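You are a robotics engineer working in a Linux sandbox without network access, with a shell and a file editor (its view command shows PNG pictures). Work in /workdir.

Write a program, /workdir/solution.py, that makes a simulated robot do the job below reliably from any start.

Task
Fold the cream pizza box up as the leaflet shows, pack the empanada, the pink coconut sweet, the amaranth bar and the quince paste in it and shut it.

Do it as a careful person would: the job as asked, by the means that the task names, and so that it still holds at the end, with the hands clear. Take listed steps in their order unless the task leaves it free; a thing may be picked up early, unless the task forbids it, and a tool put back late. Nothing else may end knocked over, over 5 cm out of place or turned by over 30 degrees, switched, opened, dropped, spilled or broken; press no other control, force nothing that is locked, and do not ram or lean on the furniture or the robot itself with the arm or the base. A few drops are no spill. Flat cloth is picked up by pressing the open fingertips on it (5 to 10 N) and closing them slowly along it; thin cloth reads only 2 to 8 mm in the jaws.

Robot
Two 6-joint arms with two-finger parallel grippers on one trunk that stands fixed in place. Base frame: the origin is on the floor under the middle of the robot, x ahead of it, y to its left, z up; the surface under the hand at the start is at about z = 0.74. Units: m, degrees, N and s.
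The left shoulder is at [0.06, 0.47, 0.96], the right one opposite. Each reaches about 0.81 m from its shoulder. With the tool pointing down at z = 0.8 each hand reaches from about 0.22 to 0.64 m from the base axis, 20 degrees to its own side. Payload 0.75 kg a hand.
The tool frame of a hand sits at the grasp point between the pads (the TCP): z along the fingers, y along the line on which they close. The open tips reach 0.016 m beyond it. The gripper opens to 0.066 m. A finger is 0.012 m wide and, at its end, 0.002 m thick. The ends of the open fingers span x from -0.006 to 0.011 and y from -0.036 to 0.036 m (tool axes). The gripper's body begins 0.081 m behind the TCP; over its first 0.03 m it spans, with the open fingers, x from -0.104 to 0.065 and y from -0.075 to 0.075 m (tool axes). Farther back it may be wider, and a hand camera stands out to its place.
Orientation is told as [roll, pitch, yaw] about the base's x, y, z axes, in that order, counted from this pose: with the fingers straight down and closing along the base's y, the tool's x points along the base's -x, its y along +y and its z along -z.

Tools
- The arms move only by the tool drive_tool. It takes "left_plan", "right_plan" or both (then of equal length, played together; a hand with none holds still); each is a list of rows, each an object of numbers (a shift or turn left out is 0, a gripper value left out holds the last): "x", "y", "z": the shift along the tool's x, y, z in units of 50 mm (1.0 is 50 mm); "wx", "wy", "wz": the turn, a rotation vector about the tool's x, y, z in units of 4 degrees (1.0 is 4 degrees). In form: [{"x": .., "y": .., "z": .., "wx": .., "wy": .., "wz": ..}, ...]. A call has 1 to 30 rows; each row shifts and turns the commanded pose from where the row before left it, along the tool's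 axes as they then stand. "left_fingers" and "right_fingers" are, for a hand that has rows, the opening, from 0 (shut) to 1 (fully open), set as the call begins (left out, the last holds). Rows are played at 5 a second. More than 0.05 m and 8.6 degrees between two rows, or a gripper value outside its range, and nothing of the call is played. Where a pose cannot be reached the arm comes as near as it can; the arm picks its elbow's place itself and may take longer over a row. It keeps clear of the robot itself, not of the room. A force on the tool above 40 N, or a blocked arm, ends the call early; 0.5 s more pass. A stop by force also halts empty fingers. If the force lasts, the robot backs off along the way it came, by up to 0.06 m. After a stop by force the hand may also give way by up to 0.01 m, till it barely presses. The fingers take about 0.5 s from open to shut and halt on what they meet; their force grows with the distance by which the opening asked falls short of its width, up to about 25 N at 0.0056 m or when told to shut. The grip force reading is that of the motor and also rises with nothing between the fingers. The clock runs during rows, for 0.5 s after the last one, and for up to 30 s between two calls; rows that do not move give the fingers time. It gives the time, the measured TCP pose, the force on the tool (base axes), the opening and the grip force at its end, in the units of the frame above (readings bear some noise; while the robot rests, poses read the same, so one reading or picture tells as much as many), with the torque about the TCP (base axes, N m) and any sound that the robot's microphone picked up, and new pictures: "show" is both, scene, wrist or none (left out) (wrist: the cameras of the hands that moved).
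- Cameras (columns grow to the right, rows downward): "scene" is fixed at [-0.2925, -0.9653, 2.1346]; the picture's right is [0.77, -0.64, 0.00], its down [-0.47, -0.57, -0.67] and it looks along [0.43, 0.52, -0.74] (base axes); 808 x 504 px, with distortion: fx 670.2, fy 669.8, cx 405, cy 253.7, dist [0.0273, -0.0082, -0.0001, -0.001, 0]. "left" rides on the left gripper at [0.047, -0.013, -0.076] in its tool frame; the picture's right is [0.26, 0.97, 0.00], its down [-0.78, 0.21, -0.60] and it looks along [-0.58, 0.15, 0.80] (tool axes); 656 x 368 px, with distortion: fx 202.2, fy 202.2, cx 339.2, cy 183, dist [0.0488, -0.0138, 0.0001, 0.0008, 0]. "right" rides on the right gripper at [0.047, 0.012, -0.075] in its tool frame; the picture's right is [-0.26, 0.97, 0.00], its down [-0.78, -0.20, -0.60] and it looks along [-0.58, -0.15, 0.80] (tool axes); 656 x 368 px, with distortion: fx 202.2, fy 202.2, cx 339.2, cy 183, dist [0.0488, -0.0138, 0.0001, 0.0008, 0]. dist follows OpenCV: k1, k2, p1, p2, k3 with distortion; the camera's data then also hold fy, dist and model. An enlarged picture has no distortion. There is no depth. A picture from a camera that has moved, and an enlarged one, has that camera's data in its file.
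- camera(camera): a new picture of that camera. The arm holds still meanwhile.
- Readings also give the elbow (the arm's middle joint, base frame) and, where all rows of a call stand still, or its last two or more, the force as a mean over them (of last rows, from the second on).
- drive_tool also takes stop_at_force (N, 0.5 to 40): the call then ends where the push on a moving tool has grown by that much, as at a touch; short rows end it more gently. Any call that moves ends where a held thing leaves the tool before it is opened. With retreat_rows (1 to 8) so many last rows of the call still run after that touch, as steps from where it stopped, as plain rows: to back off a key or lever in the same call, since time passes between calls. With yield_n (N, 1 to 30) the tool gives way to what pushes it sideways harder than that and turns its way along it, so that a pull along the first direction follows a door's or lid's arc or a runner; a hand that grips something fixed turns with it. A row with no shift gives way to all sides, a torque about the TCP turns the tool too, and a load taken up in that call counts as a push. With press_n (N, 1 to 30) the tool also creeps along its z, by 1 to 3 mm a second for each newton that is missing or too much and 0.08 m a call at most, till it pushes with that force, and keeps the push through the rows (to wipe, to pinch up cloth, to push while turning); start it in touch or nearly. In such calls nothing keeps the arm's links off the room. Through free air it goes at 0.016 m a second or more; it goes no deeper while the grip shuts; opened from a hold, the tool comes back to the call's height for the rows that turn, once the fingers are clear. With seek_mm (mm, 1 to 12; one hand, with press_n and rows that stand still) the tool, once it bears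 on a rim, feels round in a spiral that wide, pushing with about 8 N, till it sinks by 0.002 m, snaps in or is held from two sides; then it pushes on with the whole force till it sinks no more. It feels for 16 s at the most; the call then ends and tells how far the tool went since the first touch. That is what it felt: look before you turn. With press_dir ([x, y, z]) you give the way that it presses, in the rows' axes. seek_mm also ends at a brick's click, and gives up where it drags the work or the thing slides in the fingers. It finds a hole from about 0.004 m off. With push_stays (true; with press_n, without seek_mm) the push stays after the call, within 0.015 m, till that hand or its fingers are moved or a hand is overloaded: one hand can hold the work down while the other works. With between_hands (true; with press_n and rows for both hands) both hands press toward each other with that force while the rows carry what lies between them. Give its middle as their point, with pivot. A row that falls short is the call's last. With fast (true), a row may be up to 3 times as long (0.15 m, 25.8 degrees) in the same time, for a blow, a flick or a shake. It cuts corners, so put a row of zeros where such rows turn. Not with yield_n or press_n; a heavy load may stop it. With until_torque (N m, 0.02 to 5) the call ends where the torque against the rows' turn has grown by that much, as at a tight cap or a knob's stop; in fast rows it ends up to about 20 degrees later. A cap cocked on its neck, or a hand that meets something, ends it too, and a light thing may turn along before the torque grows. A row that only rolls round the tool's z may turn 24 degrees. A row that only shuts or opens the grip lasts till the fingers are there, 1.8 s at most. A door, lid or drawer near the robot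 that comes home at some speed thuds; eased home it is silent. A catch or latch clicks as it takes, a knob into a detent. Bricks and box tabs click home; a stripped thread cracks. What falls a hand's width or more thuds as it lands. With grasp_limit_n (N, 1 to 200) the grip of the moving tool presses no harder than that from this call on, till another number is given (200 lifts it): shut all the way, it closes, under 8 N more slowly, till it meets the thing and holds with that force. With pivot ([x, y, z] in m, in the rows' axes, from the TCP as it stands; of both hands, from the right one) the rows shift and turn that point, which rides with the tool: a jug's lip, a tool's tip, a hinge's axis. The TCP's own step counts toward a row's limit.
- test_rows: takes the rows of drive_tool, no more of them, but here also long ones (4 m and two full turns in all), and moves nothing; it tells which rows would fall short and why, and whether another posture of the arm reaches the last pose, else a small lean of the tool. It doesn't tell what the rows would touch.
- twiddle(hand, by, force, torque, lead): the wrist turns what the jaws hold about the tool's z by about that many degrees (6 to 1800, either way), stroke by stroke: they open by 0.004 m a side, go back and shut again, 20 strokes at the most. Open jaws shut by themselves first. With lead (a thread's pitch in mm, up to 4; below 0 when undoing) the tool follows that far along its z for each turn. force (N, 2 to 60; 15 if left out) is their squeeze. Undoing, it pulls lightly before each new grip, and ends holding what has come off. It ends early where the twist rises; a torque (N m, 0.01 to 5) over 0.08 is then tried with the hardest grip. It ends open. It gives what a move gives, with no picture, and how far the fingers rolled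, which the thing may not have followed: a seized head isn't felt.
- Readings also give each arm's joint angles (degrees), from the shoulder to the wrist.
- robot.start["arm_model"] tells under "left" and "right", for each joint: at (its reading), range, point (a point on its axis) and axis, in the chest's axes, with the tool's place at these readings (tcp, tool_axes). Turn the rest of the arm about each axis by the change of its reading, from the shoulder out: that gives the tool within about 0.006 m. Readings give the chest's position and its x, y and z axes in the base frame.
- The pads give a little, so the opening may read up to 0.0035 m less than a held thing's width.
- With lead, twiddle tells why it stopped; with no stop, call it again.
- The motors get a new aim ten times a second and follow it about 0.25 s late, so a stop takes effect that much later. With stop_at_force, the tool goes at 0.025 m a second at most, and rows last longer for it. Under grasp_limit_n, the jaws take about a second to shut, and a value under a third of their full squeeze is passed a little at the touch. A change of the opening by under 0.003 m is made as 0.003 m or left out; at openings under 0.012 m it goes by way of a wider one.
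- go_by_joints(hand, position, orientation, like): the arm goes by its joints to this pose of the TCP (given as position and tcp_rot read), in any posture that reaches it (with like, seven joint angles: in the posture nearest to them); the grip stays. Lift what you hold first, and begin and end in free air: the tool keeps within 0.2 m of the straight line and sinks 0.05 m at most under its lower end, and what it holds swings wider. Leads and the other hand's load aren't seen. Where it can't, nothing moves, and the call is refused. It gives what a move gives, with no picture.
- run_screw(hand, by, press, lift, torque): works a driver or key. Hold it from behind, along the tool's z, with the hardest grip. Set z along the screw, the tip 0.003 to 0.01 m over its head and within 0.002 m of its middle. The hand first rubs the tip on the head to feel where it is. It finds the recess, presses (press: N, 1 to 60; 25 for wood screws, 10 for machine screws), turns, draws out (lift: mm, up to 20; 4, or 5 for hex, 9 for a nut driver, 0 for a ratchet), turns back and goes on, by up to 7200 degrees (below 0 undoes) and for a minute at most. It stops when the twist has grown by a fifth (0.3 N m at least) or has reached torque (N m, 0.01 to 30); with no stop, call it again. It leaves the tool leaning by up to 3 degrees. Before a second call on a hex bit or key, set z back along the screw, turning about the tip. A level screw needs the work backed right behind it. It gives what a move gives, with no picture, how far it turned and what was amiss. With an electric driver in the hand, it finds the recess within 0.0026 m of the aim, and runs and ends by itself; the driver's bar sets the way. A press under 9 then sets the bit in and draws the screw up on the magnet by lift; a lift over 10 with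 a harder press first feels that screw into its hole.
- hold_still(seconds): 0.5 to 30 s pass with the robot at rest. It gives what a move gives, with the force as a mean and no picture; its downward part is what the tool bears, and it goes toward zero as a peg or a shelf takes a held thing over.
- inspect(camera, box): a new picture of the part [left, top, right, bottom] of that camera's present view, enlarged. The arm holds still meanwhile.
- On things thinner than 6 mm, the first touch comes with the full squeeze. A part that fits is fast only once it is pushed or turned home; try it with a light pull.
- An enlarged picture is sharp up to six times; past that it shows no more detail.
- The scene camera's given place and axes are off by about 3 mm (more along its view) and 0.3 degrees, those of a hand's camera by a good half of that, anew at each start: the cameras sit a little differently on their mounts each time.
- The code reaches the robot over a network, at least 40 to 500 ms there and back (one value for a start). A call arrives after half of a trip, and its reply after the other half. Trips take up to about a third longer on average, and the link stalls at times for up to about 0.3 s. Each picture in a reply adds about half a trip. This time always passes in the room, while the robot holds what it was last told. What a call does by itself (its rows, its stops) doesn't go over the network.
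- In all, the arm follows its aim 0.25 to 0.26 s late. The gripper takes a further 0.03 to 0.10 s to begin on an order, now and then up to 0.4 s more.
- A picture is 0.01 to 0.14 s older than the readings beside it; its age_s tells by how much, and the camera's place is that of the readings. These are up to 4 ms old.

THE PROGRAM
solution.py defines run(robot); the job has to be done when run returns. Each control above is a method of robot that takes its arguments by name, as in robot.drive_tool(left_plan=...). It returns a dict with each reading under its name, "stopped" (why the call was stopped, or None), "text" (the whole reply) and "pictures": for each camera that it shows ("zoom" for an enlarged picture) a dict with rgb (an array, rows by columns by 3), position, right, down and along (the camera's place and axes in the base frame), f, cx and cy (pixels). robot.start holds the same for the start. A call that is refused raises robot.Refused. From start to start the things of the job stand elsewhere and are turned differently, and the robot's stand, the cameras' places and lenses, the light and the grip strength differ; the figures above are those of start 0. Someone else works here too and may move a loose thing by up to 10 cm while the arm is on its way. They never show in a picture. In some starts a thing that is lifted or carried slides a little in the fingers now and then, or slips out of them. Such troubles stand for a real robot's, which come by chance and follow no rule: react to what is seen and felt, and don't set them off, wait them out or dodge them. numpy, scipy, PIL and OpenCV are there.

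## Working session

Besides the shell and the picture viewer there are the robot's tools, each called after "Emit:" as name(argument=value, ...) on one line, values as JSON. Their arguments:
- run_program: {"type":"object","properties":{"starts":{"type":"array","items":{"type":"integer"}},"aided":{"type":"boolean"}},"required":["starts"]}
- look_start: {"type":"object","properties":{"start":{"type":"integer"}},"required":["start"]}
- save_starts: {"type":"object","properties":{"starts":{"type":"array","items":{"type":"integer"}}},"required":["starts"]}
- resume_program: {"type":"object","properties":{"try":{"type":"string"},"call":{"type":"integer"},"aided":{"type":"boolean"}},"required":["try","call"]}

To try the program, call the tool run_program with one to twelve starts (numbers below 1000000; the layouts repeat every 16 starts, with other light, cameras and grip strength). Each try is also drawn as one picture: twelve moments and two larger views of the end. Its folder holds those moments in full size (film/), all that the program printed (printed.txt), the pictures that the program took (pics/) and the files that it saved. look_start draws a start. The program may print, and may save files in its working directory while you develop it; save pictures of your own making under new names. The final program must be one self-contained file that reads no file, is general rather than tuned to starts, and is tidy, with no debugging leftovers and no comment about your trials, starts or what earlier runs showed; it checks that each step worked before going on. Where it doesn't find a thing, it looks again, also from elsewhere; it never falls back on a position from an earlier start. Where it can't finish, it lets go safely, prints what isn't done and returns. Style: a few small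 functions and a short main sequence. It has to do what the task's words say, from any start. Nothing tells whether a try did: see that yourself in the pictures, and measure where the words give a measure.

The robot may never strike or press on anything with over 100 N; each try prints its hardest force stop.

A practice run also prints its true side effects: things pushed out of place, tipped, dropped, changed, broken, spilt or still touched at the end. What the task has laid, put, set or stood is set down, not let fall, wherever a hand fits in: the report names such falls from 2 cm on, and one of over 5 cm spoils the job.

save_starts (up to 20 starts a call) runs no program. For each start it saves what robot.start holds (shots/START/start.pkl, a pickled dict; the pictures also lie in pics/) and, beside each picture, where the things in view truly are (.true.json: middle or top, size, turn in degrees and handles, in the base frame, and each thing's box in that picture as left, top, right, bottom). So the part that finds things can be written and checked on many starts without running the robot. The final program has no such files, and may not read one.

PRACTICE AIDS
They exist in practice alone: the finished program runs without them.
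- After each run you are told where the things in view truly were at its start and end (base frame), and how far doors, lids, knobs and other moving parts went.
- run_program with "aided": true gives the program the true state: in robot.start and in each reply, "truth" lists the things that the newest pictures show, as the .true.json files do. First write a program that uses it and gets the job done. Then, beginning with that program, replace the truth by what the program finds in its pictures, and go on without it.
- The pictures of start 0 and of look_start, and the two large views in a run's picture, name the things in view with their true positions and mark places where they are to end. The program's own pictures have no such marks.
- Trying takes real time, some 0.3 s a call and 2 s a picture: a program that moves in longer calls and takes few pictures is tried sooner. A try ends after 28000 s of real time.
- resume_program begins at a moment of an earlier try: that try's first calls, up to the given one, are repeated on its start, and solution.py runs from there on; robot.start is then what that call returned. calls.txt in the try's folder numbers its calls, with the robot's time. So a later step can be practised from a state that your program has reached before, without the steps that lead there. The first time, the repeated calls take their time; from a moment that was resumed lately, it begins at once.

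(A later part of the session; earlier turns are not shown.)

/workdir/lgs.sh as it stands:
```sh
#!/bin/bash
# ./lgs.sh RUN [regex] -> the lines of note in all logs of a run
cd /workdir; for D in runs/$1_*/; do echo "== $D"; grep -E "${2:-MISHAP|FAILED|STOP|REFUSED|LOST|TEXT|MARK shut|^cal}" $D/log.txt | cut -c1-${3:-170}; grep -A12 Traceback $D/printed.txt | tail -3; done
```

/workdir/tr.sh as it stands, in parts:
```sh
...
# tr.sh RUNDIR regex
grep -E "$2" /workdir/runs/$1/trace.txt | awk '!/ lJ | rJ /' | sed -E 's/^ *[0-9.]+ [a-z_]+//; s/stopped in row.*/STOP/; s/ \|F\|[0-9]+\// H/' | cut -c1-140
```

Emit:
run_program(starts=[48,52,54,55,57,58,61,63,24], aided=true)

```text
start 48: the program ran to its end; ended at 1675 s after 894 calls; force stops 1, the hardest at 40 N; side effects: none; picture: runs/074_start48/film.png
truly, at the start (base frame, m): cream pizza box middle [0.457, 0.025, 0.741], turned -22.0 degrees; empanada middle [0.49, -0.38, 0.759], turned -95.0 degrees; cream pizza box inside top [0.458, 0.026, 0.743], turned -22.0 degrees; pink coconut sweet middle [0.404, -0.38, 0.759], turned 175.0 degrees; amaranth bar middle [0.413, -0.277, 0.758], turned -99.0 degrees; quince paste middle [0.497, -0.278, 0.758], turned -91.0 degrees; cream pizza box left front ear middle [0.317, -0.039, 0.741], turned to -0.0 degrees (shut 90.0, open 0.0); cream pizza box left side middle [0.359, 0.065, 0.741], turned to 0.0 degrees (shut 90.0, open 0.0); cream pizza box front wall middle [0.415, -0.078, 0.741], turned to -0.0 degrees (shut 90.0, open 0.0); cream pizza box wall top middle [0.404, -0.104, 0.741], turned to -0.0 degrees (shut 90.0, open 0.0); cream pizza box inner wall middle [0.394, -0.129, 0.741], turned to 0.0 degrees (shut 90.0, open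 0.0); cream pizza box left back ear middle [0.402, 0.167, 0.741], turned to 0.0 degrees (shut 90.0, open 0.0); sweets board middle [0.45, -0.329, 0.744], turned 175.0 degrees; cream pizza box back wall middle [0.5, 0.128, 0.741], turned to -0.0 degrees (shut 90.0, open 0.0); cream pizza box right front ear middle [0.513, -0.12, 0.741], turned to -0.0 degrees (shut 90.0, open 0.0); cream pizza box right side middle [0.556, -0.016, 0.741], turned to 0.0 degrees (shut 90.0, open 0.0)
truly, at the end (base frame, m): cream pizza box inside top [0.408, -0.039, 0.743], turned 2.0 degrees; cream pizza box wall top middle [0.41, -0.124, 0.791], turned to 89.5 degrees (shut 90.0, open 0.0); cream pizza box left front ear middle [0.358, -0.126, 0.766], turned to 89.6 degrees (shut 90.0, open 0.0); cream pizza box front wall middle [0.41, -0.128, 0.766], turned to 89.4 degrees (shut 90.0, open 0.0); cream pizza box lid flap middle [0.41, -0.116, 0.771], turned to 87.3 degrees (shut 90.0, open 0.0); cream pizza box inner wall middle [0.41, -0.121, 0.766], turned to 89.7 degrees (shut 90.0, open 0.0); sweets board middle [0.451, -0.328, 0.744], turned 175.0 degrees; cream pizza box lid middle [0.408, -0.034, 0.791], turned to 92.3 degrees (shut 90.0, open 0.0); cream pizza box left lid wing middle [0.333, -0.039, 0.772], turned to 95.3 degrees (shut 90.0, open 0.0); cream pizza box left side middle [0.326, -0.043, 0.766], turned to 89.5 degrees (shut 90.0, open 0.0); cream pizza box right lid wing middle [0.483, -0.035, 0.772], turned to 96.8 degrees (shut 90.0, open 0.0); cream pizza box left back ear middle [0.352, 0.041, 0.766], turned to 89.4 degrees (shut 90.0, open 0.0); cream pizza box back wall middle [0.406, 0.047, 0.766], turned to 87.4 degrees (shut 90.0, open 0.0); cream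 pizza box right side middle [0.49, -0.039, 0.766], turned to 89.3 degrees (shut 90.0, open 0.0)
truly, parts that move: cream pizza box left front ear turns from 90 (shut) to 0 (open) degrees: -0 at the start, -27.5 to 133.7 on the way, 89.6 at the end; cream pizza box left side turns from 90 (shut) to 0 (open) degrees: 0 at the start, 0 to 140.2 on the way, 89.5 at the end; cream pizza box front wall turns from 90 (shut) to 0 (open) degrees: -0 at the start, -0.1 to 91 on the way, 89.4 at the end; cream pizza box wall top turns from 90 (shut) to 0 (open) degrees: -0 at the start, -0 to 90.6 on the way, 89.5 at the end; cream pizza box inner wall turns from 90 (shut) to 0 (open) degrees: 0 at the start, 0 to 145.6 on the way, 89.7 at the end; cream pizza box left back ear turns from 90 (shut) to 0 (open) degrees: 0 at the start, -11.8 to 152.6 on the way, 89.4 at the end; cream pizza box back wall turns from 90 (shut) to 0 (open) degrees: -0 at the start, -0.1 to 90.5 on the way, 87.4 at the end; cream pizza box right front ear turns from 90 (shut) to 0 (open) degrees: -0 at the start, -13.3 to 137.7 on the way, 89.6 at the end
fold_front: the right hand met something

start 52: the program ran to its end; ended at 1321 s after 814 calls; force stops 0; side effects: none; picture: runs/074_start52/film.png
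truly, at the start (base frame, m): cream pizza box middle [0.463, 0.035, 0.741], turned 4.0 degrees; empanada middle [0.485, -0.31, 0.759], turned -37.0 degrees; cream pizza box inside top [0.463, 0.037, 0.743], turned 4.0 degrees; pink coconut sweet middle [0.439, -0.384, 0.759], turned -127.0 degrees; amaranth bar middle [0.357, -0.323, 0.758], turned -41.0 degrees; quince paste middle [0.401, -0.251, 0.758], turned -33.0 degrees; cream pizza box left side middle [0.357, 0.027, 0.741], turned to 0.0 degrees (shut 90.0, open 0.0); cream pizza box left back ear middle [0.349, 0.138, 0.741], turned to 0.0 degrees (shut 90.0, open 0.0); sweets board middle [0.42, -0.317, 0.744], turned -127.0 degrees; cream pizza box left front ear middle [0.365, -0.085, 0.741], turned to -0.0 degrees (shut 90.0, open 0.0); cream pizza box back wall middle [0.455, 0.146, 0.741], turned to -0.0 degrees (shut 90.0, open 0.0); cream pizza box front wall middle [0.471, -0.076, 0.741], turned to -0.0 degrees (shut 90.0, open 0.0); cream pizza box wall top middle [0.473, -0.104, 0.741], turned to -0.0 degrees (shut 90.0, open 0.0); cream pizza box inner wall middle [0.475, -0.131, 0.741], turned to 0.0 degrees (shut 90.0, open 0.0); cream pizza box left lid wing middle [0.351, 0.248, 0.741], turned to 0.0 degrees (shut 90.0, open 0.0); cream pizza box right side middle [0.569, 0.043, 0.741], turned to 0.0 degrees (shut 90.0, open 0.0)
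truly, at the end (base frame, m): cream pizza box middle [0.401, -0.045, 0.741], turned 2.0 degrees; cream pizza box inside top [0.401, -0.043, 0.743], turned 2.0 degrees; cream pizza box wall top middle [0.403, -0.129, 0.79], turned to 90.9 degrees (shut 90.0, open 0.0); cream pizza box left front ear middle [0.351, -0.13, 0.766], turned to 89.6 degrees (shut 90.0, open 0.0); cream pizza box front wall middle [0.403, -0.132, 0.766], turned to 89.4 degrees (shut 90.0, open 0.0); cream pizza box lid flap middle [0.403, -0.12, 0.77], turned to 86.8 degrees (shut 90.0, open 0.0); cream pizza box inner wall middle [0.403, -0.125, 0.766], turned to 88.3 degrees (shut 90.0, open 0.0); sweets board middle [0.421, -0.317, 0.744], turned -127.0 degrees; cream pizza box left lid wing middle [0.326, -0.043, 0.771], turned to 98.4 degrees (shut 90.0, open 0.0); cream pizza box lid middle [0.4, -0.038, 0.79], turned to 92.8 degrees (shut 90.0, open 0.0); cream pizza box left side middle [0.319, -0.048, 0.766], turned to 89.6 degrees (shut 90.0, open 0.0); cream pizza box left back ear middle [0.344, 0.037, 0.766], turned to 89.4 degrees (shut 90.0, open 0.0); cream pizza box right lid wing middle [0.475, -0.039, 0.771], turned to 97.3 degrees (shut 90.0, open 0.0); cream pizza box back wall middle [0.398, 0.042, 0.766], turned to 87.5 degrees (shut 90.0, open 0.0); cream pizza box right side middle [0.482, -0.043, 0.766], turned to 89.7 degrees (shut 90.0, open 0.0)
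truly, parts that move: cream pizza box left side turns from 90 (shut) to 0 (open) degrees: 0 at the start, 0 to 140.2 on the way, 89.6 at the end; cream pizza box left back ear turns from 90 (shut) to 0 (open) degrees: 0 at the start, -11.8 to 152.3 on the way, 89.4 at the end; cream pizza box left front ear turns from 90 (shut) to 0 (open) degrees: -0 at the start, -26.4 to 138.1 on the way, 89.6 at the end; cream pizza box back wall turns from 90 (shut) to 0 (open) degrees: -0 at the start, -0.1 to 90.5 on the way, 87.5 at the end; cream pizza box front wall turns from 90 (shut) to 0 (open) degrees: -0 at the start, -0.1 to 90.6 on the way, 89.4 at the end; cream pizza box wall top turns from 90 (shut) to 0 (open) degrees: -0 at the start, -0 to 92.6 on the way, 90.9 at the end; cream pizza box inner wall turns from 90 (shut) to 0 (open) degrees: 0 at the start, 0 to 148.5 on the way, 88.3 at the end; cream pizza box left lid wing turns from 90 (shut) to 0 (open) degrees: 0 at the start, 0 to 168.3 on the way, 98.4 at the end

start 54: the program ran to its end; ended at 1326 s after 823 calls; force stops 0; side effects: none; picture: runs/074_start54/film.png
truly, at the start (base frame, m): cream pizza box middle [0.402, 0.051, 0.741], turned 5.0 degrees; empanada middle [0.54, -0.337, 0.759], turned -75.0 degrees; cream pizza box inside top [0.402, 0.053, 0.743], turned 5.0 degrees; pink coconut sweet middle [0.458, -0.366, 0.759], turned -165.0 degrees; amaranth bar middle [0.431, -0.267, 0.758], turned -79.0 degrees; quince paste middle [0.51, -0.238, 0.758], turned -71.0 degrees; cream pizza box left side middle [0.296, 0.042, 0.741], turned to 0.0 degrees (shut 90.0, open 0.0); cream pizza box left front ear middle [0.306, -0.07, 0.741], turned to -0.0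 degrees (shut 90.0, open 0.0); cream pizza box front wall middle [0.412, -0.06, 0.741], turned to -0.0 degrees (shut 90.0, open 0.0); cream pizza box wall top middle [0.414, -0.088, 0.741], turned to -0.0 degrees (shut 90.0, open 0.0); cream pizza box inner wall middle [0.417, -0.115, 0.741], turned to 0.0 degrees (shut 90.0, open 0.0); cream pizza box right side middle [0.508, 0.06, 0.741], turned to 0.0 degrees (shut 90.0, open 0.0); cream pizza box right front ear middle [0.517, -0.052, 0.741], turned to -0.0 degrees (shut 90.0, open 0.0); cream pizza box left back ear middle [0.287, 0.152, 0.741], turned to 0.0 degrees (shut 90.0, open 0.0); cream pizza box back wall middle [0.392, 0.162, 0.741], turned to -0.0 degrees (shut 90.0, open 0.0); sweets board middle [0.484, -0.302, 0.744], turned -165.0 degrees
truly, at the end (base frame, m): cream pizza box middle [0.382, -0.058, 0.741], turned 0.0 degrees; cream pizza box inside top [0.382, -0.057, 0.743], turned 0.0 degrees; cream pizza box wall top middle [0.382, -0.142, 0.791], turned to 90.4 degrees (shut 90.0, open 0.0); cream pizza box front wall middle [0.382, -0.145, 0.766], turned to 89.4 degrees (shut 90.0, open 0.0); cream pizza box inner wall middle [0.382, -0.138, 0.766], turned to 88.8 degrees (shut 90.0, open 0.0); cream pizza box lid flap middle [0.382, -0.134, 0.768], turned to 86.5 degrees (shut 90.0, open 0.0); cream pizza box lid middle [0.382, -0.051, 0.789], turned to 93.2 degrees (shut 90.0, open 0.0); cream pizza box left lid wing middle [0.307, -0.054, 0.77], turned to 93.9 degrees (shut 90.0, open 0.0); cream pizza box left side middle [0.301, -0.058, 0.766], turned to 90.0 degrees (shut 90.0, open 0.0); sweets board middle [0.485, -0.302, 0.744], turned -165.0 degrees; cream pizza box right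 lid wing middle [0.457, -0.054, 0.771], turned to 96.0 degrees (shut 90.0, open 0.0); cream pizza box right side middle [0.464, -0.058, 0.766], turned to 89.7 degrees (shut 90.0, open 0.0); cream pizza box left back ear middle [0.328, 0.025, 0.766], turned to 89.4 degrees (shut 90.0, open 0.0); cream pizza box back wall middle [0.382, 0.029, 0.766], turned to 87.5 degrees (shut 90.0, open 0.0)
truly, parts that move: cream pizza box left side turns from 90 (shut) to 0 (open) degrees: 0 at the start, 0 to 141.1 on the way, 90 at the end; cream pizza box left front ear turns from 90 (shut) to 0 (open) degrees: -0 at the start, -29 to 135.7 on the way, 89.6 at the end; cream pizza box front wall turns from 90 (shut) to 0 (open) degrees: -0 at the start, -0.1 to 90.6 on the way, 89.4 at the end; cream pizza box wall top turns from 90 (shut) to 0 (open) degrees: -0 at the start, -1 to 92.3 on the way, 90.4 at the end; cream pizza box inner wall turns from 90 (shut) to 0 (open) degrees: 0 at the start, 0 to 147.3 on the way, 88.8 at the end; cream pizza box right side turns from 90 (shut) to 0 (open) degrees: 0 at the start, 0 to 143.3 on the way, 89.7 at the end; cream pizza box right front ear turns from 90 (shut) to 0 (open) degrees: -0 at the start, -27.4 to 139.1 on the way, 89.6 at the end; cream pizza box left back ear turns from 90 (shut) to 0 (open) degrees: 0 at the start, -13.6 to 155.6 on the way, 89.4 at the end

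start 55: the program ran to its end; ended at 1410 s after 825 calls; force stops 1, the hardest at 40 N; side effects: none; picture: runs/074_start55/film.png
truly, at the start (base frame, m): cream pizza box middle [0.465, 0.104, 0.741], turned 1.0 degrees; empanada middle [0.337, -0.304, 0.759], turned -177.0 degrees; cream pizza box inside top [0.465, 0.106, 0.743], turned 1.0 degrees; pink coconut sweet middle [0.326, -0.218, 0.759], turned 93.0 degrees; amaranth bar middle [0.429, -0.213, 0.758], turned 179.0 degrees; quince paste middle [0.44, -0.296, 0.758], turned -173.0 degrees; sweets board middle [0.383, -0.257, 0.744], turned 93.0 degrees; cream pizza box left front ear middle [0.362, -0.011, 0.741], turned to -0.0 degrees (shut 90.0, open 0.0); cream pizza box left side middle [0.359, 0.102, 0.741], turned to 0.0 degrees (shut 90.0, open 0.0); cream pizza box front wall middle [0.468, -0.007, 0.741], turned to -0.0 degrees (shut 90.0, open 0.0); cream pizza box wall top middle [0.469, -0.035, 0.741], turned to -0.0 degrees (shut 90.0, open 0.0); cream pizza box left back ear middle [0.356, 0.212, 0.741], turned to 0.0 degrees (shut 90.0, open 0.0); cream pizza box inner wall middle [0.469, -0.062, 0.741], turned to 0.0 degrees (shut 90.0, open 0.0); cream pizza box back wall middle [0.462, 0.216, 0.741], turned to -0.0 degrees (shut 90.0, open 0.0); cream pizza box right front ear middle [0.574, -0.005, 0.741], turned to -0.0 degrees (shut 90.0, open 0.0); cream pizza box right side middle [0.571, 0.107, 0.741], turned to 0.0 degrees (shut 90.0, open 0.0)
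truly, at the end (base frame, m): cream pizza box middle [0.39, -0.052, 0.741], turned 0.0 degrees; cream pizza box inside top [0.39, -0.05, 0.743], turned 0.0 degrees; cream pizza box wall top middle [0.39, -0.135, 0.79], turned to 91.3 degrees (shut 90.0, open 0.0); sweets board middle [0.383, -0.257, 0.744], turned 93.0 degrees; cream pizza box front wall middle [0.39, -0.139, 0.766], turned to 89.4 degrees (shut 90.0, open 0.0); cream pizza box inner wall middle [0.39, -0.132, 0.766], turned to 87.9 degrees (shut 90.0, open 0.0); cream pizza box lid flap middle [0.39, -0.127, 0.768], turned to 86.4 degrees (shut 90.0, open 0.0); cream pizza box lid middle [0.39, -0.045, 0.789], turned to 93.3 degrees (shut 90.0, open 0.0); cream pizza box left lid wing middle [0.315, -0.047, 0.77], turned to 95.9 degrees (shut 90.0, open 0.0); cream pizza box left side middle [0.308, -0.051, 0.766], turned to 89.4 degrees (shut 90.0, open 0.0); cream pizza box right lid wing middle [0.465, -0.048, 0.77], turned to 95.3 degrees (shut 90.0, open 0.0); cream pizza box right side middle [0.472, -0.052, 0.766], turned to 89.5 degrees (shut 90.0, open 0.0); cream pizza box left back ear middle [0.336, 0.032, 0.766], turned to 89.4 degrees (shut 90.0, open 0.0); cream pizza box back wall middle [0.391, 0.036, 0.766], turned to 87.5 degrees (shut 90.0, open 0.0)
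truly, parts that move: cream pizza box left front ear turns from 90 (shut) to 0 (open) degrees: -0 at the start, -22.9 to 136.9 on the way, 89.6 at the end; cream pizza box left side turns from 90 (shut) to 0 (open) degrees: 0 at the start, 0 to 141.2 on the way, 89.4 at the end; cream pizza box front wall turns from 90 (shut) to 0 (open) degrees: -0 at the start, -0.1 to 90.6 on the way, 89.4 at the end; cream pizza box wall top turns from 90 (shut) to 0 (open) degrees: -0 at the start, -0 to 93.1 on the way, 91.3 at the end; cream pizza box left back ear turns from 90 (shut) to 0 (open) degrees: 0 at the start, -14 to 150.5 on the way, 89.4 at the end; cream pizza box inner wall turns from 90 (shut) to 0 (open) degrees: 0 at the start, 0 to 149.6 on the way, 87.9 at the end; cream pizza box back wall turns from 90 (shut) to 0 (open) degrees: -0 at the start, -0.1 to 90.5 on the way, 87.5 at the end; cream pizza box right front ear turns from 90 (shut) to 0 (open) degrees: -0 at the start, -27.4 to 138.1 on the way, 89.6 at the end
fold_front: the right hand met something

start 57: the program ran to its end; ended at 1721 s after 1070 calls; force stops 0; side effects: none; picture: runs/074_start57/film.png
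truly, at the start (base frame, m): cream pizza box middle [0.399, 0.026, 0.741], turned -8.0 degrees; empanada middle [0.413, -0.248, 0.759], turned 102.0 degrees; cream pizza box inside top [0.399, 0.028, 0.743], turned -8.0 degrees; pink coconut sweet middle [0.496, -0.224, 0.759], turned 12.0 degrees; amaranth bar middle [0.517, -0.325, 0.758], turned 98.0 degrees; quince paste middle [0.436, -0.348, 0.758], turned 106.0 degrees; cream pizza box left side middle [0.294, 0.042, 0.741], turned to 0.0 degrees (shut 90.0, open 0.0); cream pizza box back wall middle [0.415, 0.136, 0.741], turned to -0.0 degrees (shut 90.0, open 0.0); cream pizza box left back ear middle [0.31, 0.151, 0.741], turned to 0.0 degrees (shut 90.0, open 0.0); cream pizza box front wall middle [0.383, -0.084, 0.741], turned to -0.0 degrees (shut 90.0, open 0.0); cream pizza box left front ear middle [0.278, -0.07, 0.741], turned to -0.0 degrees (shut 90.0, open 0.0); cream pizza box right side middle [0.504, 0.011, 0.741], turned to 0.0 degrees (shut 90.0, open 0.0); cream pizza box wall top middle [0.379, -0.112, 0.741], turned to -0.0 degrees (shut 90.0, open 0.0); sweets board middle [0.466, -0.286, 0.744], turned 12.0 degrees; cream pizza box right back ear middle [0.52, 0.12, 0.741], turned to 0.0 degrees (shut 90.0, open 0.0); cream pizza box inner wall middle [0.375, -0.139, 0.741], turned to 0.0 degrees (shut 90.0, open 0.0)
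truly, at the end (base frame, m): cream pizza box middle [0.4, -0.049, 0.741], turned 1.0 degrees; cream pizza box inside top [0.4, -0.047, 0.743], turned 1.0 degrees; cream pizza box wall top middle [0.401, -0.132, 0.791], turned to 89.4 degrees (shut 90.0, open 0.0); cream pizza box left front ear middle [0.349, -0.133, 0.766], turned to 89.6 degrees (shut 90.0, open 0.0); cream pizza box front wall middle [0.401, -0.136, 0.766], turned to 89.4 degrees (shut 90.0, open 0.0); cream pizza box lid flap middle [0.401, -0.124, 0.772], turned to 87.4 degrees (shut 90.0, open 0.0); sweets board middle [0.466, -0.286, 0.744], turned 11.0 degrees; cream pizza box left lid wing middle [0.323, -0.046, 0.772], turned to 91.5 degrees (shut 90.0, open 0.0); cream pizza box lid middle [0.4, -0.042, 0.791], turned to 92.2 degrees (shut 90.0, open 0.0); cream pizza box left side middle [0.318, -0.05, 0.766], turned to 89.8 degrees (shut 90.0, open 0.0); cream pizza box left back ear middle [0.344, 0.034, 0.766], turned to 89.4 degrees (shut 90.0, open 0.0); cream pizza box right lid wing middle [0.476, -0.044, 0.772], turned to 92.2 degrees (shut 90.0, open 0.0); cream pizza box back wall middle [0.398, 0.039, 0.766], turned to 87.4 degrees (shut 90.0, open 0.0); cream pizza box right side middle [0.482, -0.047, 0.766], turned to 89.6 degrees (shut 90.0, open 0.0)
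truly, parts that move: cream pizza box left side turns from 90 (shut) to 0 (open) degrees: 0 at the start, 0 to 140.5 on the way, 89.8 at the end; cream pizza box back wall turns from 90 (shut) to 0 (open) degrees: -0 at the start, -0.1 to 90.5 on the way, 87.4 at the end; cream pizza box left back ear turns from 90 (shut) to 0 (open) degrees: 0 at the start, -12.5 to 150.7 on the way, 89.4 at the end; cream pizza box front wall turns from 90 (shut) to 0 (open) degrees: -0 at the start, -0.1 to 90.6 on the way, 89.4 at the end; cream pizza box left front ear turns from 90 (shut) to 0 (open) degrees: -0 at the start, -27.5 to 134 on the way, 89.6 at the end; cream pizza box right side turns from 90 (shut) to 0 (open) degrees: 0 at the start, 0 to 141.8 on the way, 89.6 at the end; cream pizza box wall top turns from 90 (shut) to 0 (open) degrees: -0 at the start, -0.9 to 91.4 on the way, 89.4 at the end; cream pizza box right back ear turns from 90 (shut) to 0 (open) degrees: 0 at the start, -16 to 153.5 on the way, 89.4 at the end
fold_lid_panels: the box is not where it was

start 58: the program ran to its end; ended at 1340 s after 805 calls; force stops 0; side effects: none; picture: runs/074_start58/film.png
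truly, at the start (base frame, m): cream pizza box middle [0.517, 0.189, 0.741], turned -29.0 degrees; empanada middle [0.442, -0.297, 0.759], turned 152.0 degrees; cream pizza box inside top [0.518, 0.19, 0.743], turned -29.0 degrees; pink coconut sweet middle [0.477, -0.217, 0.759], turned 62.0 degrees; amaranth bar middle [0.568, -0.266, 0.758], turned 148.0 degrees; quince paste middle [0.534, -0.343, 0.758], turned 156.0 degrees; sweets board middle [0.505, -0.28, 0.744], turned 62.0 degrees; cream pizza box left front ear middle [0.37, 0.141, 0.741], turned to -0.0 degrees (shut 90.0, open 0.0); cream pizza box inner wall middle [0.437, 0.043, 0.741], turned to 0.0 degrees (shut 90.0, open 0.0); cream pizza box wall top middle [0.45, 0.067, 0.741], turned to -0.0 degrees (shut 90.0, open 0.0); cream pizza box front wall middle [0.464, 0.091, 0.741], turned to -0.0 degrees (shut 90.0, open 0.0); cream pizza box left side middle [0.424, 0.24, 0.741], turned to 0.0 degrees (shut 90.0, open 0.0); cream pizza box right front ear middle [0.556, 0.039, 0.741], turned to -0.0 degrees (shut 90.0, open 0.0)
truly, at the end (base frame, m): cream pizza box middle [0.393, -0.047, 0.741], turned 1.0 degrees; cream pizza box inside top [0.393, -0.045, 0.743], turned 1.0 degrees; cream pizza box wall top middle [0.394, -0.13, 0.79], turned to 91.9 degrees (shut 90.0, open 0.0); cream pizza box left front ear middle [0.341, -0.131, 0.766], turned to 89.6 degrees (shut 90.0, open 0.0); cream pizza box front wall middle [0.394, -0.134, 0.766], turned to 89.4 degrees (shut 90.0, open 0.0); cream pizza box inner wall middle [0.394, -0.126, 0.766], turned to 87.2 degrees (shut 90.0, open 0.0); cream pizza box lid flap middle [0.394, -0.122, 0.767], turned to 85.9 degrees (shut 90.0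, open 0.0); cream pizza box left side middle [0.311, -0.048, 0.766], turned to 90.0 degrees (shut 90.0, open 0.0); cream pizza box lid middle [0.393, -0.04, 0.789], turned to 93.8 degrees (shut 90.0, open 0.0); cream pizza box left lid wing middle [0.318, -0.043, 0.77], turned to 98.4 degrees (shut 90.0, open 0.0); sweets board middle [0.506, -0.28, 0.744], turned 62.0 degrees; cream pizza box right lid wing middle [0.467, -0.042, 0.77], turned to 96.6 degrees (shut 90.0, open 0.0); cream pizza box right side middle [0.474, -0.046, 0.766], turned to 89.7 degrees (shut 90.0, open 0.0); cream pizza box left back ear middle [0.338, 0.036, 0.766], turned to 89.4 degrees (shut 90.0, open 0.0); cream pizza box back wall middle [0.392, 0.041, 0.766], turned to 87.5 degrees (shut 90.0, open 0.0)
truly, parts that move: cream pizza box left front ear turns from 90 (shut) to 0 (open) degrees: -0 at the start, -25.7 to 138.1 on the way, 89.6 at the end; cream pizza box inner wall turns from 90 (shut) to 0 (open) degrees: 0 at the start, 0 to 149.7 on the way, 87.2 at the end; cream pizza box wall top turns from 90 (shut) to 0 (open) degrees: -0 at the start, -0 to 93.8 on the way, 91.9 at the end; cream pizza box front wall turns from 90 (shut) to 0 (open) degrees: -0 at the start, -0.1 to 90.6 on the way, 89.4 at the end; cream pizza box left side turns from 90 (shut) to 0 (open) degrees: 0 at the start, 0 to 140.5 on the way, 90 at the end; cream pizza box right front ear turns from 90 (shut) to 0 (open) degrees: -0 at the start, -25.9 to 138.7 on the way, 89.6 at the end; cream pizza box right side turns from 90 (shut) to 0 (open) degrees: 0 at the start, 0 to 141.9 on the way, 89.7 at the end; cream pizza box back wall turns from 90 (shut) to 0 (open) degrees: -0 at the start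, -0.1 to 90.5 on the way, 87.5 at the end

start 61: the program ran to its end; ended at 1506 s after 914 calls; force stops 1, the hardest at 40 N; side effects: none; picture: runs/074_start61/film.png
truly, at the start (base frame, m): cream pizza box middle [0.435, 0.091, 0.741], turned 31.0 degrees; empanada middle [0.476, -0.284, 0.759], turned 117.0 degrees; cream pizza box inside top [0.434, 0.093, 0.743], turned 31.0 degrees; pink coconut sweet middle [0.549, -0.238, 0.759], turned 27.0 degrees; amaranth bar middle [0.597, -0.33, 0.758], turned 113.0 degrees; quince paste middle [0.525, -0.374, 0.758], turned 121.0 degrees; cream pizza box left side middle [0.344, 0.037, 0.741], turned to 0.0 degrees (shut 90.0, open 0.0); sweets board middle [0.537, -0.306, 0.744], turned 27.0 degrees; cream pizza box left back ear middle [0.287, 0.132, 0.741], turned to 0.0 degrees (shut 90.0, open 0.0); cream pizza box left front ear middle [0.402, -0.06, 0.741], turned to -0.0 degrees (shut 90.0, open 0.0); cream pizza box back wall middle [0.378, 0.187, 0.741], turned to -0.0 degrees (shut 90.0, open 0.0); cream pizza box front wall middle [0.492, -0.004, 0.741], turned to -0.0 degrees (shut 90.0, open 0.0); cream pizza box left lid wing middle [0.24, 0.232, 0.741], turned to 0.0 degrees (shut 90.0, open 0.0); cream pizza box wall top middle [0.506, -0.028, 0.741], turned to -0.0 degrees (shut 90.0, open 0.0); cream pizza box inner wall middle [0.52, -0.052, 0.741], turned to 0.0 degrees (shut 90.0, open 0.0); cream pizza box lid middle [0.324, 0.278, 0.741], turned to -0.0 degrees (shut 90.0, open 0.0)
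truly, at the end (base frame, m): cream pizza box middle [0.397, -0.056, 0.741], turned 0.0 degrees; cream pizza box inside top [0.397, -0.054, 0.743], turned 0.0 degrees; cream pizza box wall top middle [0.398, -0.139, 0.791], turned to 77.7 degrees (shut 90.0, open 0.0); cream pizza box front wall middle [0.398, -0.143, 0.766], turned to 89.6 degrees (shut 90.0, open 0.0); cream pizza box lid flap middle [0.398, -0.131, 0.769], turned to 86.9 degrees (shut 90.0, open 0.0); cream pizza box left lid wing middle [0.324, -0.052, 0.771], turned to 101.0 degrees (shut 90.0, open 0.0); cream pizza box left side middle [0.315, -0.056, 0.766], turned to 89.3 degrees (shut 90.0, open 0.0); cream pizza box lid middle [0.397, -0.049, 0.79], turned to 92.9 degrees (shut 90.0, open 0.0); sweets board middle [0.537, -0.306, 0.744], turned 27.0 degrees; cream pizza box right lid wing middle [0.472, -0.051, 0.771], turned to 96.7 degrees (shut 90.0, open 0.0); cream pizza box left back ear middle [0.342, 0.027, 0.766], turned to 89.6 degrees (shut 90.0, open 0.0); cream pizza box right side middle [0.479, -0.055, 0.766], turned to 89.3 degrees (shut 90.0, open 0.0); cream pizza box back wall middle [0.397, 0.032, 0.766], turned to 87.6 degrees (shut 90.0, open 0.0)
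truly, parts that move: cream pizza box left side turns from 90 (shut) to 0 (open) degrees: 0 at the start, 0 to 139.7 on the way, 89.3 at the end; cream pizza box left back ear turns from 90 (shut) to 0 (open) degrees: 0 at the start, -10.8 to 154.1 on the way, 89.6 at the end; cream pizza box left front ear turns from 90 (shut) to 0 (open) degrees: -0 at the start, -24.9 to 136.5 on the way, 89.6 at the end; cream pizza box back wall turns from 90 (shut) to 0 (open) degrees: -0 at the start, -0.1 to 90.5 on the way, 87.6 at the end; cream pizza box front wall turns from 90 (shut) to 0 (open) degrees: -0 at the start, -0.1 to 90.6 on the way, 89.6 at the end; cream pizza box left lid wing turns from 90 (shut) to 0 (open) degrees: 0 at the start, 0 to 172 on the way, 101 at the end; cream pizza box wall top turns from 90 (shut) to 0 (open) degrees: -0 at the start, -1.1 to 80 on the way, 77.7 at the end; cream pizza box inner wall turns from 90 (shut) to 0 (open) degrees: 0 at the start, 0 to 148.3 on the way, 101.3 at the end
fold_front: the left hand met something

start 63: the program ran to its end; ended at 1999 s after 989 calls; force stops 0; side effects: none; picture: runs/074_start63/film.png
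truly, at the start (base frame, m): cream pizza box middle [0.432, 0.029, 0.741], turned 24.0 degrees; empanada middle [0.419, -0.283, 0.759], turned 46.0 degrees; cream pizza box inside top [0.431, 0.03, 0.743], turned 24.0 degrees; pink coconut sweet middle [0.486, -0.339, 0.759], turned -44.0 degrees; amaranth bar middle [0.414, -0.413, 0.758], turned 42.0 degrees; quince paste middle [0.349, -0.359, 0.758], turned 50.0 degrees; cream pizza box left side middle [0.335, -0.015, 0.741], turned to 0.0 degrees (shut 90.0, open 0.0); cream pizza box left back ear middle [0.29, 0.086, 0.741], turned to 0.0 degrees (shut 90.0, open 0.0); cream pizza box left front ear middle [0.382, -0.117, 0.741], turned to -0.0 degrees (shut 90.0, open 0.0); cream pizza box back wall middle [0.386, 0.13, 0.741], turned to -0.0 degrees (shut 90.0, open 0.0); cream pizza box front wall middle [0.478, -0.073, 0.741], turned to -0.0 degrees (shut 90.0, open 0.0); cream pizza box wall top middle [0.489, -0.098, 0.741], turned to -0.0 degrees (shut 90.0, open 0.0); sweets board middle [0.418, -0.349, 0.744], turned -44.0 degrees; cream pizza box left lid wing middle [0.253, 0.19, 0.741], turned to 0.0 degrees (shut 90.0, open 0.0); cream pizza box inner wall middle [0.501, -0.123, 0.741], turned to 0.0 degrees (shut 90.0, open 0.0); cream pizza box right side middle [0.528, 0.073, 0.741], turned to -0.0 degrees (shut 90.0, open 0.0)
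truly, at the end (base frame, m): cream pizza box middle [0.404, -0.045, 0.741], turned 5.0 degrees; cream pizza box inside top [0.404, -0.043, 0.743], turned 5.0 degrees; cream pizza box wall top middle [0.411, -0.128, 0.79], turned to 91.3 degrees (shut 90.0, open 0.0); cream pizza box left front ear middle [0.358, -0.132, 0.766], turned to 89.6 degrees (shut 90.0, open 0.0); cream pizza box front wall middle [0.411, -0.131, 0.766], turned to 89.4 degrees (shut 90.0, open 0.0); cream pizza box inner wall middle [0.41, -0.124, 0.766], turned to 87.8 degrees (shut 90.0, open 0.0); cream pizza box lid flap middle [0.41, -0.12, 0.767], turned to 86.1 degrees (shut 90.0, open 0.0); sweets board middle [0.418, -0.348, 0.744], turned -44.0 degrees; cream pizza box left side middle [0.322, -0.051, 0.766], turned to 89.5 degrees (shut 90.0, open 0.0); cream pizza box left lid wing middle [0.328, -0.047, 0.77], turned to 93.5 degrees (shut 90.0, open 0.0); cream pizza box lid middle [0.403, -0.038, 0.789], turned to 93.6 degrees (shut 90.0, open 0.0); cream pizza box right lid wing middle [0.478, -0.034, 0.77], turned to 95.8 degrees (shut 90.0, open 0.0); cream pizza box right side middle [0.485, -0.038, 0.766], turned to 89.5 degrees (shut 90.0, open 0.0); cream pizza box back wall middle [0.397, 0.043, 0.766], turned to 87.5 degrees (shut 90.0, open 0.0)
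truly, parts that move: cream pizza box left side turns from 90 (shut) to 0 (open) degrees: 0 at the start, 0 to 139.2 on the way, 89.5 at the end; cream pizza box left back ear turns from 90 (shut) to 0 (open) degrees: 0 at the start, -9.7 to 153.2 on the way, 89.4 at the end; cream pizza box left front ear turns from 90 (shut) to 0 (open) degrees: -0 at the start, -24.9 to 138.2 on the way, 89.6 at the end; cream pizza box back wall turns from 90 (shut) to 0 (open) degrees: -0 at the start, -0.1 to 90.5 on the way, 87.5 at the end; cream pizza box front wall turns from 90 (shut) to 0 (open) degrees: -0 at the start, -0.1 to 91.2 on the way, 89.4 at the end; cream pizza box wall top turns from 90 (shut) to 0 (open) degrees: -0 at the start, -0.7 to 93.2 on the way, 91.3 at the end; cream pizza box left lid wing turns from 90 (shut) to 0 (open) degrees: 0 at the start, 0 to 159.1 on the way, 93.5 at the end; cream pizza box inner wall turns from 90 (shut) to 0 (open) degrees: 0 at the start, 0 to 151.2 on the way, 87.8 at the end
fold_sides: the left side does not stay folded

start 24: the program ran to its end; ended at 1781 s after 1091 calls; force stops 1, the hardest at 40 N; side effects: none; picture: runs/074_start24/film.png
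truly, at the start (base frame, m): cream pizza box middle [0.471, 0.051, 0.741], turned 9.0 degrees; empanada middle [0.388, -0.271, 0.759], turned 93.0 degrees; cream pizza box inside top [0.471, 0.053, 0.743], turned 9.0 degrees; pink coconut sweet middle [0.474, -0.259, 0.759], turned 3.0 degrees; amaranth bar middle [0.48, -0.362, 0.758], turned 89.0 degrees; quince paste middle [0.396, -0.374, 0.758], turned 97.0 degrees; sweets board middle [0.435, -0.316, 0.744], turned 3.0 degrees; cream pizza box left side middle [0.366, 0.034, 0.741], turned to -0.0 degrees (shut 90.0, open 0.0); cream pizza box left front ear middle [0.384, -0.077, 0.741], turned to -0.0 degrees (shut 90.0, open 0.0); cream pizza box left back ear middle [0.349, 0.144, 0.741], turned to 0.0 degrees (shut 90.0, open 0.0); cream pizza box inner wall middle [0.497, -0.114, 0.741], turned to 0.0 degrees (shut 90.0, open 0.0); cream pizza box front wall middle [0.488, -0.059, 0.741], turned to -0.0 degrees (shut 90.0, open 0.0); cream pizza box wall top middle [0.493, -0.086, 0.741], turned to -0.0 degrees (shut 90.0, open 0.0); cream pizza box back wall middle [0.453, 0.161, 0.741], turned to -0.0 degrees (shut 90.0, open 0.0); cream pizza box left lid wing middle [0.341, 0.254, 0.741], turned to 0.0 degrees (shut 90.0, open 0.0); cream pizza box right side middle [0.576, 0.068, 0.741], turned to -0.0 degrees (shut 90.0, open 0.0)
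truly, at the end (base frame, m): cream pizza box middle [0.402, -0.045, 0.741], turned 1.0 degrees; cream pizza box inside top [0.402, -0.043, 0.743], turned 1.0 degrees; cream pizza box wall top middle [0.404, -0.128, 0.791], turned to 90.6 degrees (shut 90.0, open 0.0); cream pizza box front wall middle [0.405, -0.131, 0.766], turned to 89.4 degrees (shut 90.0, open 0.0); cream pizza box inner wall middle [0.404, -0.124, 0.766], turned to 88.6 degrees (shut 90.0, open 0.0); cream pizza box lid flap middle [0.404, -0.12, 0.768], turned to 86.4 degrees (shut 90.0, open 0.0); sweets board middle [0.435, -0.316, 0.744], turned 3.0 degrees; cream pizza box lid middle [0.402, -0.037, 0.789], turned to 93.3 degrees (shut 90.0, open 0.0); cream pizza box left lid wing middle [0.327, -0.042, 0.77], turned to 94.6 degrees (shut 90.0, open 0.0); cream pizza box left side middle [0.321, -0.047, 0.766], turned to 90.4 degrees (shut 90.0, open 0.0); cream pizza box right lid wing middle [0.478, -0.039, 0.77], turned to 95.0 degrees (shut 90.0, open 0.0); cream pizza box right side middle [0.484, -0.043, 0.766], turned to 89.6 degrees (shut 90.0, open 0.0); cream pizza box back wall middle [0.4, 0.043, 0.766], turned to 87.5 degrees (shut 90.0, open 0.0)
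truly, parts that move: cream pizza box left side turns from 90 (shut) to 0 (open) degrees: -0 at the start, -0 to 139.6 on the way, 90.4 at the end; cream pizza box left front ear turns from 90 (shut) to 0 (open) degrees: -0 at the start, -20.3 to 139 on the way, 89.6 at the end; cream pizza box left back ear turns from 90 (shut) to 0 (open) degrees: 0 at the start, -10.6 to 151.9 on the way, 89.5 at the end; cream pizza box inner wall turns from 90 (shut) to 0 (open) degrees: 0 at the start, 0 to 149.3 on the way, 88.6 at the end; cream pizza box front wall turns from 90 (shut) to 0 (open) degrees: -0 at the start, -0.1 to 90.6 on the way, 89.4 at the end; cream pizza box wall top turns from 90 (shut) to 0 (open) degrees: -0 at the start, -0 to 91.9 on the way, 90.6 at the end; cream pizza box back wall turns from 90 (shut) to 0 (open) degrees: -0 at the start, -0.1 to 90.5 on the way, 87.5 at the end; cream pizza box left lid wing turns from 90 (shut) to 0 (open) degrees: 0 at the start, 0 to 160.5 on the way, 94.6 at the end
fold_front: the right hand met something
fold_lid_panels: the left hand cannot reach there
```

```bash
cd /workdir; ./lgs.sh 074 'MISHAP|FAILED|STOP|REFUSED|LOST|BLOCKED|^END' 200
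```

```text
== runs/074_start24/
  STOP level_front stopped in row 3 (right hand): the force on the tool passed its limit 
MISHAP the right hand met something play:259<move:250<level_front:1066<press_front:1052<fold_front:1433 FW89 WT91 IW88 SL90 FL90 BL62 SR90 FR90 BR62
74 sweep:WL BL111 WL78 moved [-13  -4  -8] | LOST 0.30 [17  3  3] IW+13 BL-18 WL-253
75 sweep:WL  moved [-14  -5  -9] | LOST 0.32 [19  4  3] IW+13 BL-18 WL-253
76 sweep:WL  moved [-14  -5  -9] | LOST 0.32 [19  4  3] IW+13 BL-18 WL-253
77 sweep:WL  moved [-14  -5  -9] | LOST 0.33 [19  4  3] IW+13 BL-18 WL-253
MISHAP the left hand cannot reach there joints:163<travel:275<approach:720<sweep:908<bend:1379<fold_lid_panels:1456 FW89 WT91 IW88 LF11 SL90 FL90 BL112 WL95 SR90 FR90 BR89 WR11
136 put  | LOST 0.28 [ 1 -1  0] IW+12
END FW89 WT91 IW89 BW88 LID93 LF86 SL90 FL90 BL90 WL95 SR90 FR90 BR89 WR95
== runs/074_start48/
  STOP roll_front stopped in row 3 (right hand): the held thing left the tool; the comma
  STOP level_front stopped in row 3 (right hand): the force on the tool passed its limit 
MISHAP the right hand met something play:259<move:250<level_front:1066<press_front:1052<fold_front:1433 FW90 WT90 IW89 SL89 FL90 BL62 SR89 FR90 BR61
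END FW89 WT90 IW90 BW87 LID92 LF87 SL90 FL90 BL89 WL95 SR89 FR90 BR89 WR97
== runs/074_start52/
  STOP roll_front stopped in row 2 (right hand): the held thing left the tool; the comma
  STOP roll_front stopped in row 2 (right hand): the held thing left the tool; the comma
END FW89 WT91 IW88 BW88 LID93 LF87 SL90 FL90 BL89 WL98 SR90 FR90 BR89 WR97
== runs/074_start54/
END FW89 WT90 IW89 BW88 LID93 LF86 SL90 FL90 BL89 WL94 SR90 FR90 BR89 WR96
== runs/074_start55/
  STOP level_front stopped in row 3 (right hand): the force on the tool passed its limit 
MISHAP the right hand met something play:259<move:250<level_front:1066<press_front:1052<fold_front:1433 FW90 WT92 IW87 SL90 FL90 BL62 SR90 FR90 BR62
END FW89 WT91 IW88 BW88 LID93 LF86 SL89 FL90 BL89 WL96 SR90 FR90 BR89 WR95
== runs/074_start57/
69 sweep:WL WL79 moved [-34  -5 -14] | LOST 0.09 [32 11 13] WL-255
70 sweep:WL  moved [-34  -5 -14] | LOST 0.09 [33 11 13] WL-255
71 sweep:WL  moved [-35  -5 -14] | LOST 0.10 [34 11 13] WL-255
72 sweep:WL BL97 moved [-35  -5 -15] | LOST 0.11 [35 12 14] WL-255
73 sweep:WL WL44 moved [-37  -5 -15] | LOST 0.23 [26 21 13] WL+43
74 sweep:WL  moved [-37  -5 -15] | LOST 0.22 [29 21 13] WL+41
MISHAP the box is not where it was inspect:734<sweep:928<bend:1379<fold_lid_panels:1455 FW89 WT90 IW89 LF11 SL90 FL90 BL97 WL44 SR90 FR90 BR90 WR13
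END FW89 WT89 IW90 BW87 LID92 LF87 SL90 FL90 BL89 WL92 SR90 FR90 BR89 WR92
== runs/074_start58/
  STOP roll_front stopped in row 2 (right hand): the held thing left the tool; the comma
END FW89 WT92 IW87 BW88 LID94 LF86 SL90 FL90 BL89 WL98 SR90 FR90 BR89 WR97
== runs/074_start61/
  STOP roll_front stopped in row 2 (right hand): the held thing left the tool; the comma
  STOP roll_front stopped in row 2 (right hand): the held thing left the tool; the comma
  STOP press_front stopped in row 3 (left hand): the force on the tool passed its limit a
MISHAP the left hand met something play:259<move:250<press_front:1047<fold_front:1433 FW90 WT80 IW100 SL89 FL90 BL62 SR89 FR90 BR64
END FW90 WT78 IW101 BW88 LID93 LF87 SL89 FL90 BL90 WL101 SR89 FR90 BR90 WR97
== runs/074_start63/
MISHAP the left side does not stay folded bend:1380<fold_sides:1407 SL12 SR24
END FW89 WT91 IW88 BW88 LID94 LF86 SL90 FL90 BL89 WL94 SR90 FR90 BR89 WR96
```

```bash
cd /workdir && for s in 57 24 54; do echo == $s; grep -nE "hold|sweep:WL|approach" runs/074_start$s/trace.txt | grep -B7 -A9 -m1 "sweep:WL" | awk '!/ lJ | rJ /' | sed -E 's/^[0-9]+: *[0-9.]+ //; s/stopped in row.*/STOP/; s/ \|F\|[0-9]+\// H/' | cut -c1-140 | tail -14; done
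```

```text
== 57
hold:720 r12 +[30,146,109.2] -[-29,145,108.7] w59.9 g0 F[-15,-18,1] H4  
hold:724 r4 +[28,145,18.2] -[-32,144,18.0] w59.9 g0 F[-13,-16,5] H3  
hold:793 r4 +[30,147,9.0] -[-30,146,8.7] w59.9 g0 F[-7,-9,5] H3  
hold:794 r1 +[29,146,6.7] -[-31,146,6.6] w59.7 g0 F[-10,-11,17] H2  
sweep:WL:720 l6 +[-125,259,91.3] -[-80,259,97.7] w45.0 g0 F[8,-7,-3] H21  
sweep:WL:724 l3 +[-127,259,26.5] -[-82,259,32.8] w45.0 g0 F[2,-2,5] H20  
sweep:WL:909 l7 +[-118,259,1.8] -[-73,259,8.1] w45.2 g0 F[-9,7,3] H18  
sweep:WL:911 l26 +[-88,254,23.1] -[-42,260,29.2] w45.8 g2 F[-13,6,5] H20 BL100 WL74 box398,-52,-10 
sweep:WL:923 l16 +[-81,252,0.8] -[-37,262,6.3] w46.2 g4 F[-18,10,6] H19 BL98 WL79 box369,-52,-22 
sweep:WL:923 l1 +[-81,252,0.8] -[-36,263,6.3] w46.2 g3 F[-16,9,5] H20  
sweep:WL:923 l1 +[-81,252,0.8] -[-36,263,6.3] w46.0 g3 F[-15,8,5] H20  box367,-52,-23 
sweep:WL:923 l1 +[-81,252,0.8] -[-37,263,6.4] w46.0 g4 F[-13,8,5] H20  
sweep:WL:923 l1 +[-81,252,0.8] -[-37,264,6.4] w46.0 g3 F[-11,7,5] H20  
sweep:WL:924 lW +[-80,253,0.7] -[-36,264,6.3] w46.0 g3 F[-11,5,5] H19 BL97 box365,-52,-24 
== 24
hold:720 r12 +[30,147,109.2] -[-30,147,109.1] w60.1 g0 F[-9,-12,1] H2  
hold:724 r4 +[28,148,19.4] -[-32,147,19.3] w60.1 g0 F[-3,-3,3] H3  
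hold:793 r4 +[29,147,8.4] -[-31,147,8.2] w60.1 g0 F[-9,-13,5] H2  
hold:794 r1 +[28,145,6.2] -[-31,145,6.1] w59.7 g0 F[9,14,13] H3 BL90 
sweep:WL:720 l6 +[-124,258,92.5] -[-80,258,98.6] w45.0 g0 F[8,-9,-3] H21 BR91 
sweep:WL:724 l3 +[-126,258,28.4] -[-82,258,34.6] w45.0 g0 F[2,-4,4] H20  
sweep:WL:909 l7 +[-117,258,3.3] -[-72,258,9.4] w45.0 g0 F[-8,6,3] H19  
sweep:WL:911 l26 +[-87,252,22.9] -[-42,258,28.5] w45.8 g2 F[-14,7,6] H18 BL108 WL72 BR89 box400,-38,-8 
sweep:WL:923 l15 +[-77,254,0.6] -[-32,260,5.9] w46.1 g4 F[-18,9,4] H16 BL111 WL78 box388,-41,-16 
sweep:WL:923 l1 +[-78,253,0.5] -[-33,260,5.8] w46.1 g4 F[-16,7,5] H16  
sweep:WL:923 l1 +[-78,253,0.5] -[-33,260,6.0] w46.1 g4 F[-13,6,5] H17  box386,-41,-17 
sweep:WL:923 l1 +[-78,253,0.5] -[-33,260,6.0] w46.1 g4 F[-14,6,6] H15  
sweep:WL:923 l1 +[-78,253,0.4] -[-33,260,5.9] w46.3 g5 F[-13,5,6] H17  
sweep:WL:924 lW +[-79,253,0.3] -[-33,260,5.8] w46.4 g4 F[-12,4,7] H17  
== 54
hold:720 r10 +[31,144,103.7] -[-29,144,103.5] w59.7 g0 F[-11,-16,1] H3  
hold:724 r4 +[30,145,15.5] -[-30,145,15.5] w59.7 g0 F[-8,-11,4] H3  
hold:793 r5 +[31,146,6.3] -[-29,146,6.3] w59.7 g0 F[-11,-14,6] H4  
hold:794 r1 +[31,146,6.0] -[-28,146,6.0] w59.7 g0 F[13,18,15] H4 BR93 
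sweep:WL:720 l6 +[-124,258,92.2] -[-80,258,98.1] w44.5 g0 F[7,-8,-3] H16  
sweep:WL:724 l3 +[-126,257,29.2] -[-82,257,35.1] w44.5 g0 F[1,-2,5] H16  
sweep:WL:909 l7 +[-116,256,3.5] -[-72,256,9.6] w44.7 g0 F[-8,6,4] H15  
sweep:WL:911 l25 +[-64,253,28.1] -[-19,255,34.6] w45.0 g1 F[-10,5,8] H18 BL98 WL118 BR92 box378,-51,-3 
sweep:WL:923 l8 +[-48,253,13.8] -[-4,254,19.8] w45.0 g2 F[-11,5,7] H16 WL160 
sweep:WL:924 lW +[-46,253,14.1] -[-2,254,20.2] w45.0 g2 F[-8,3,6] H17  
sweep:WL:926 l10 +[-91,258,56.9] -[-47,259,62.9] w44.5 g0 F[5,-5,-6] H17 WL94 
sweep:WL:731 l2 +[-90,256,92.5] -[-46,256,98.7] w44.5 g0 F[-0,1,-7] H17  
hold:720 r6 +[32,146,105.5] -[-27,147,105.4] w59.7 g0 F[-1,-4,-7] H4 BL91 BR92 box382,-51,1 
hold:720 r10 +[29,11,105.1] -[-30,12,104.8] w59.7 g0 F[10,12,-4] H4  
```

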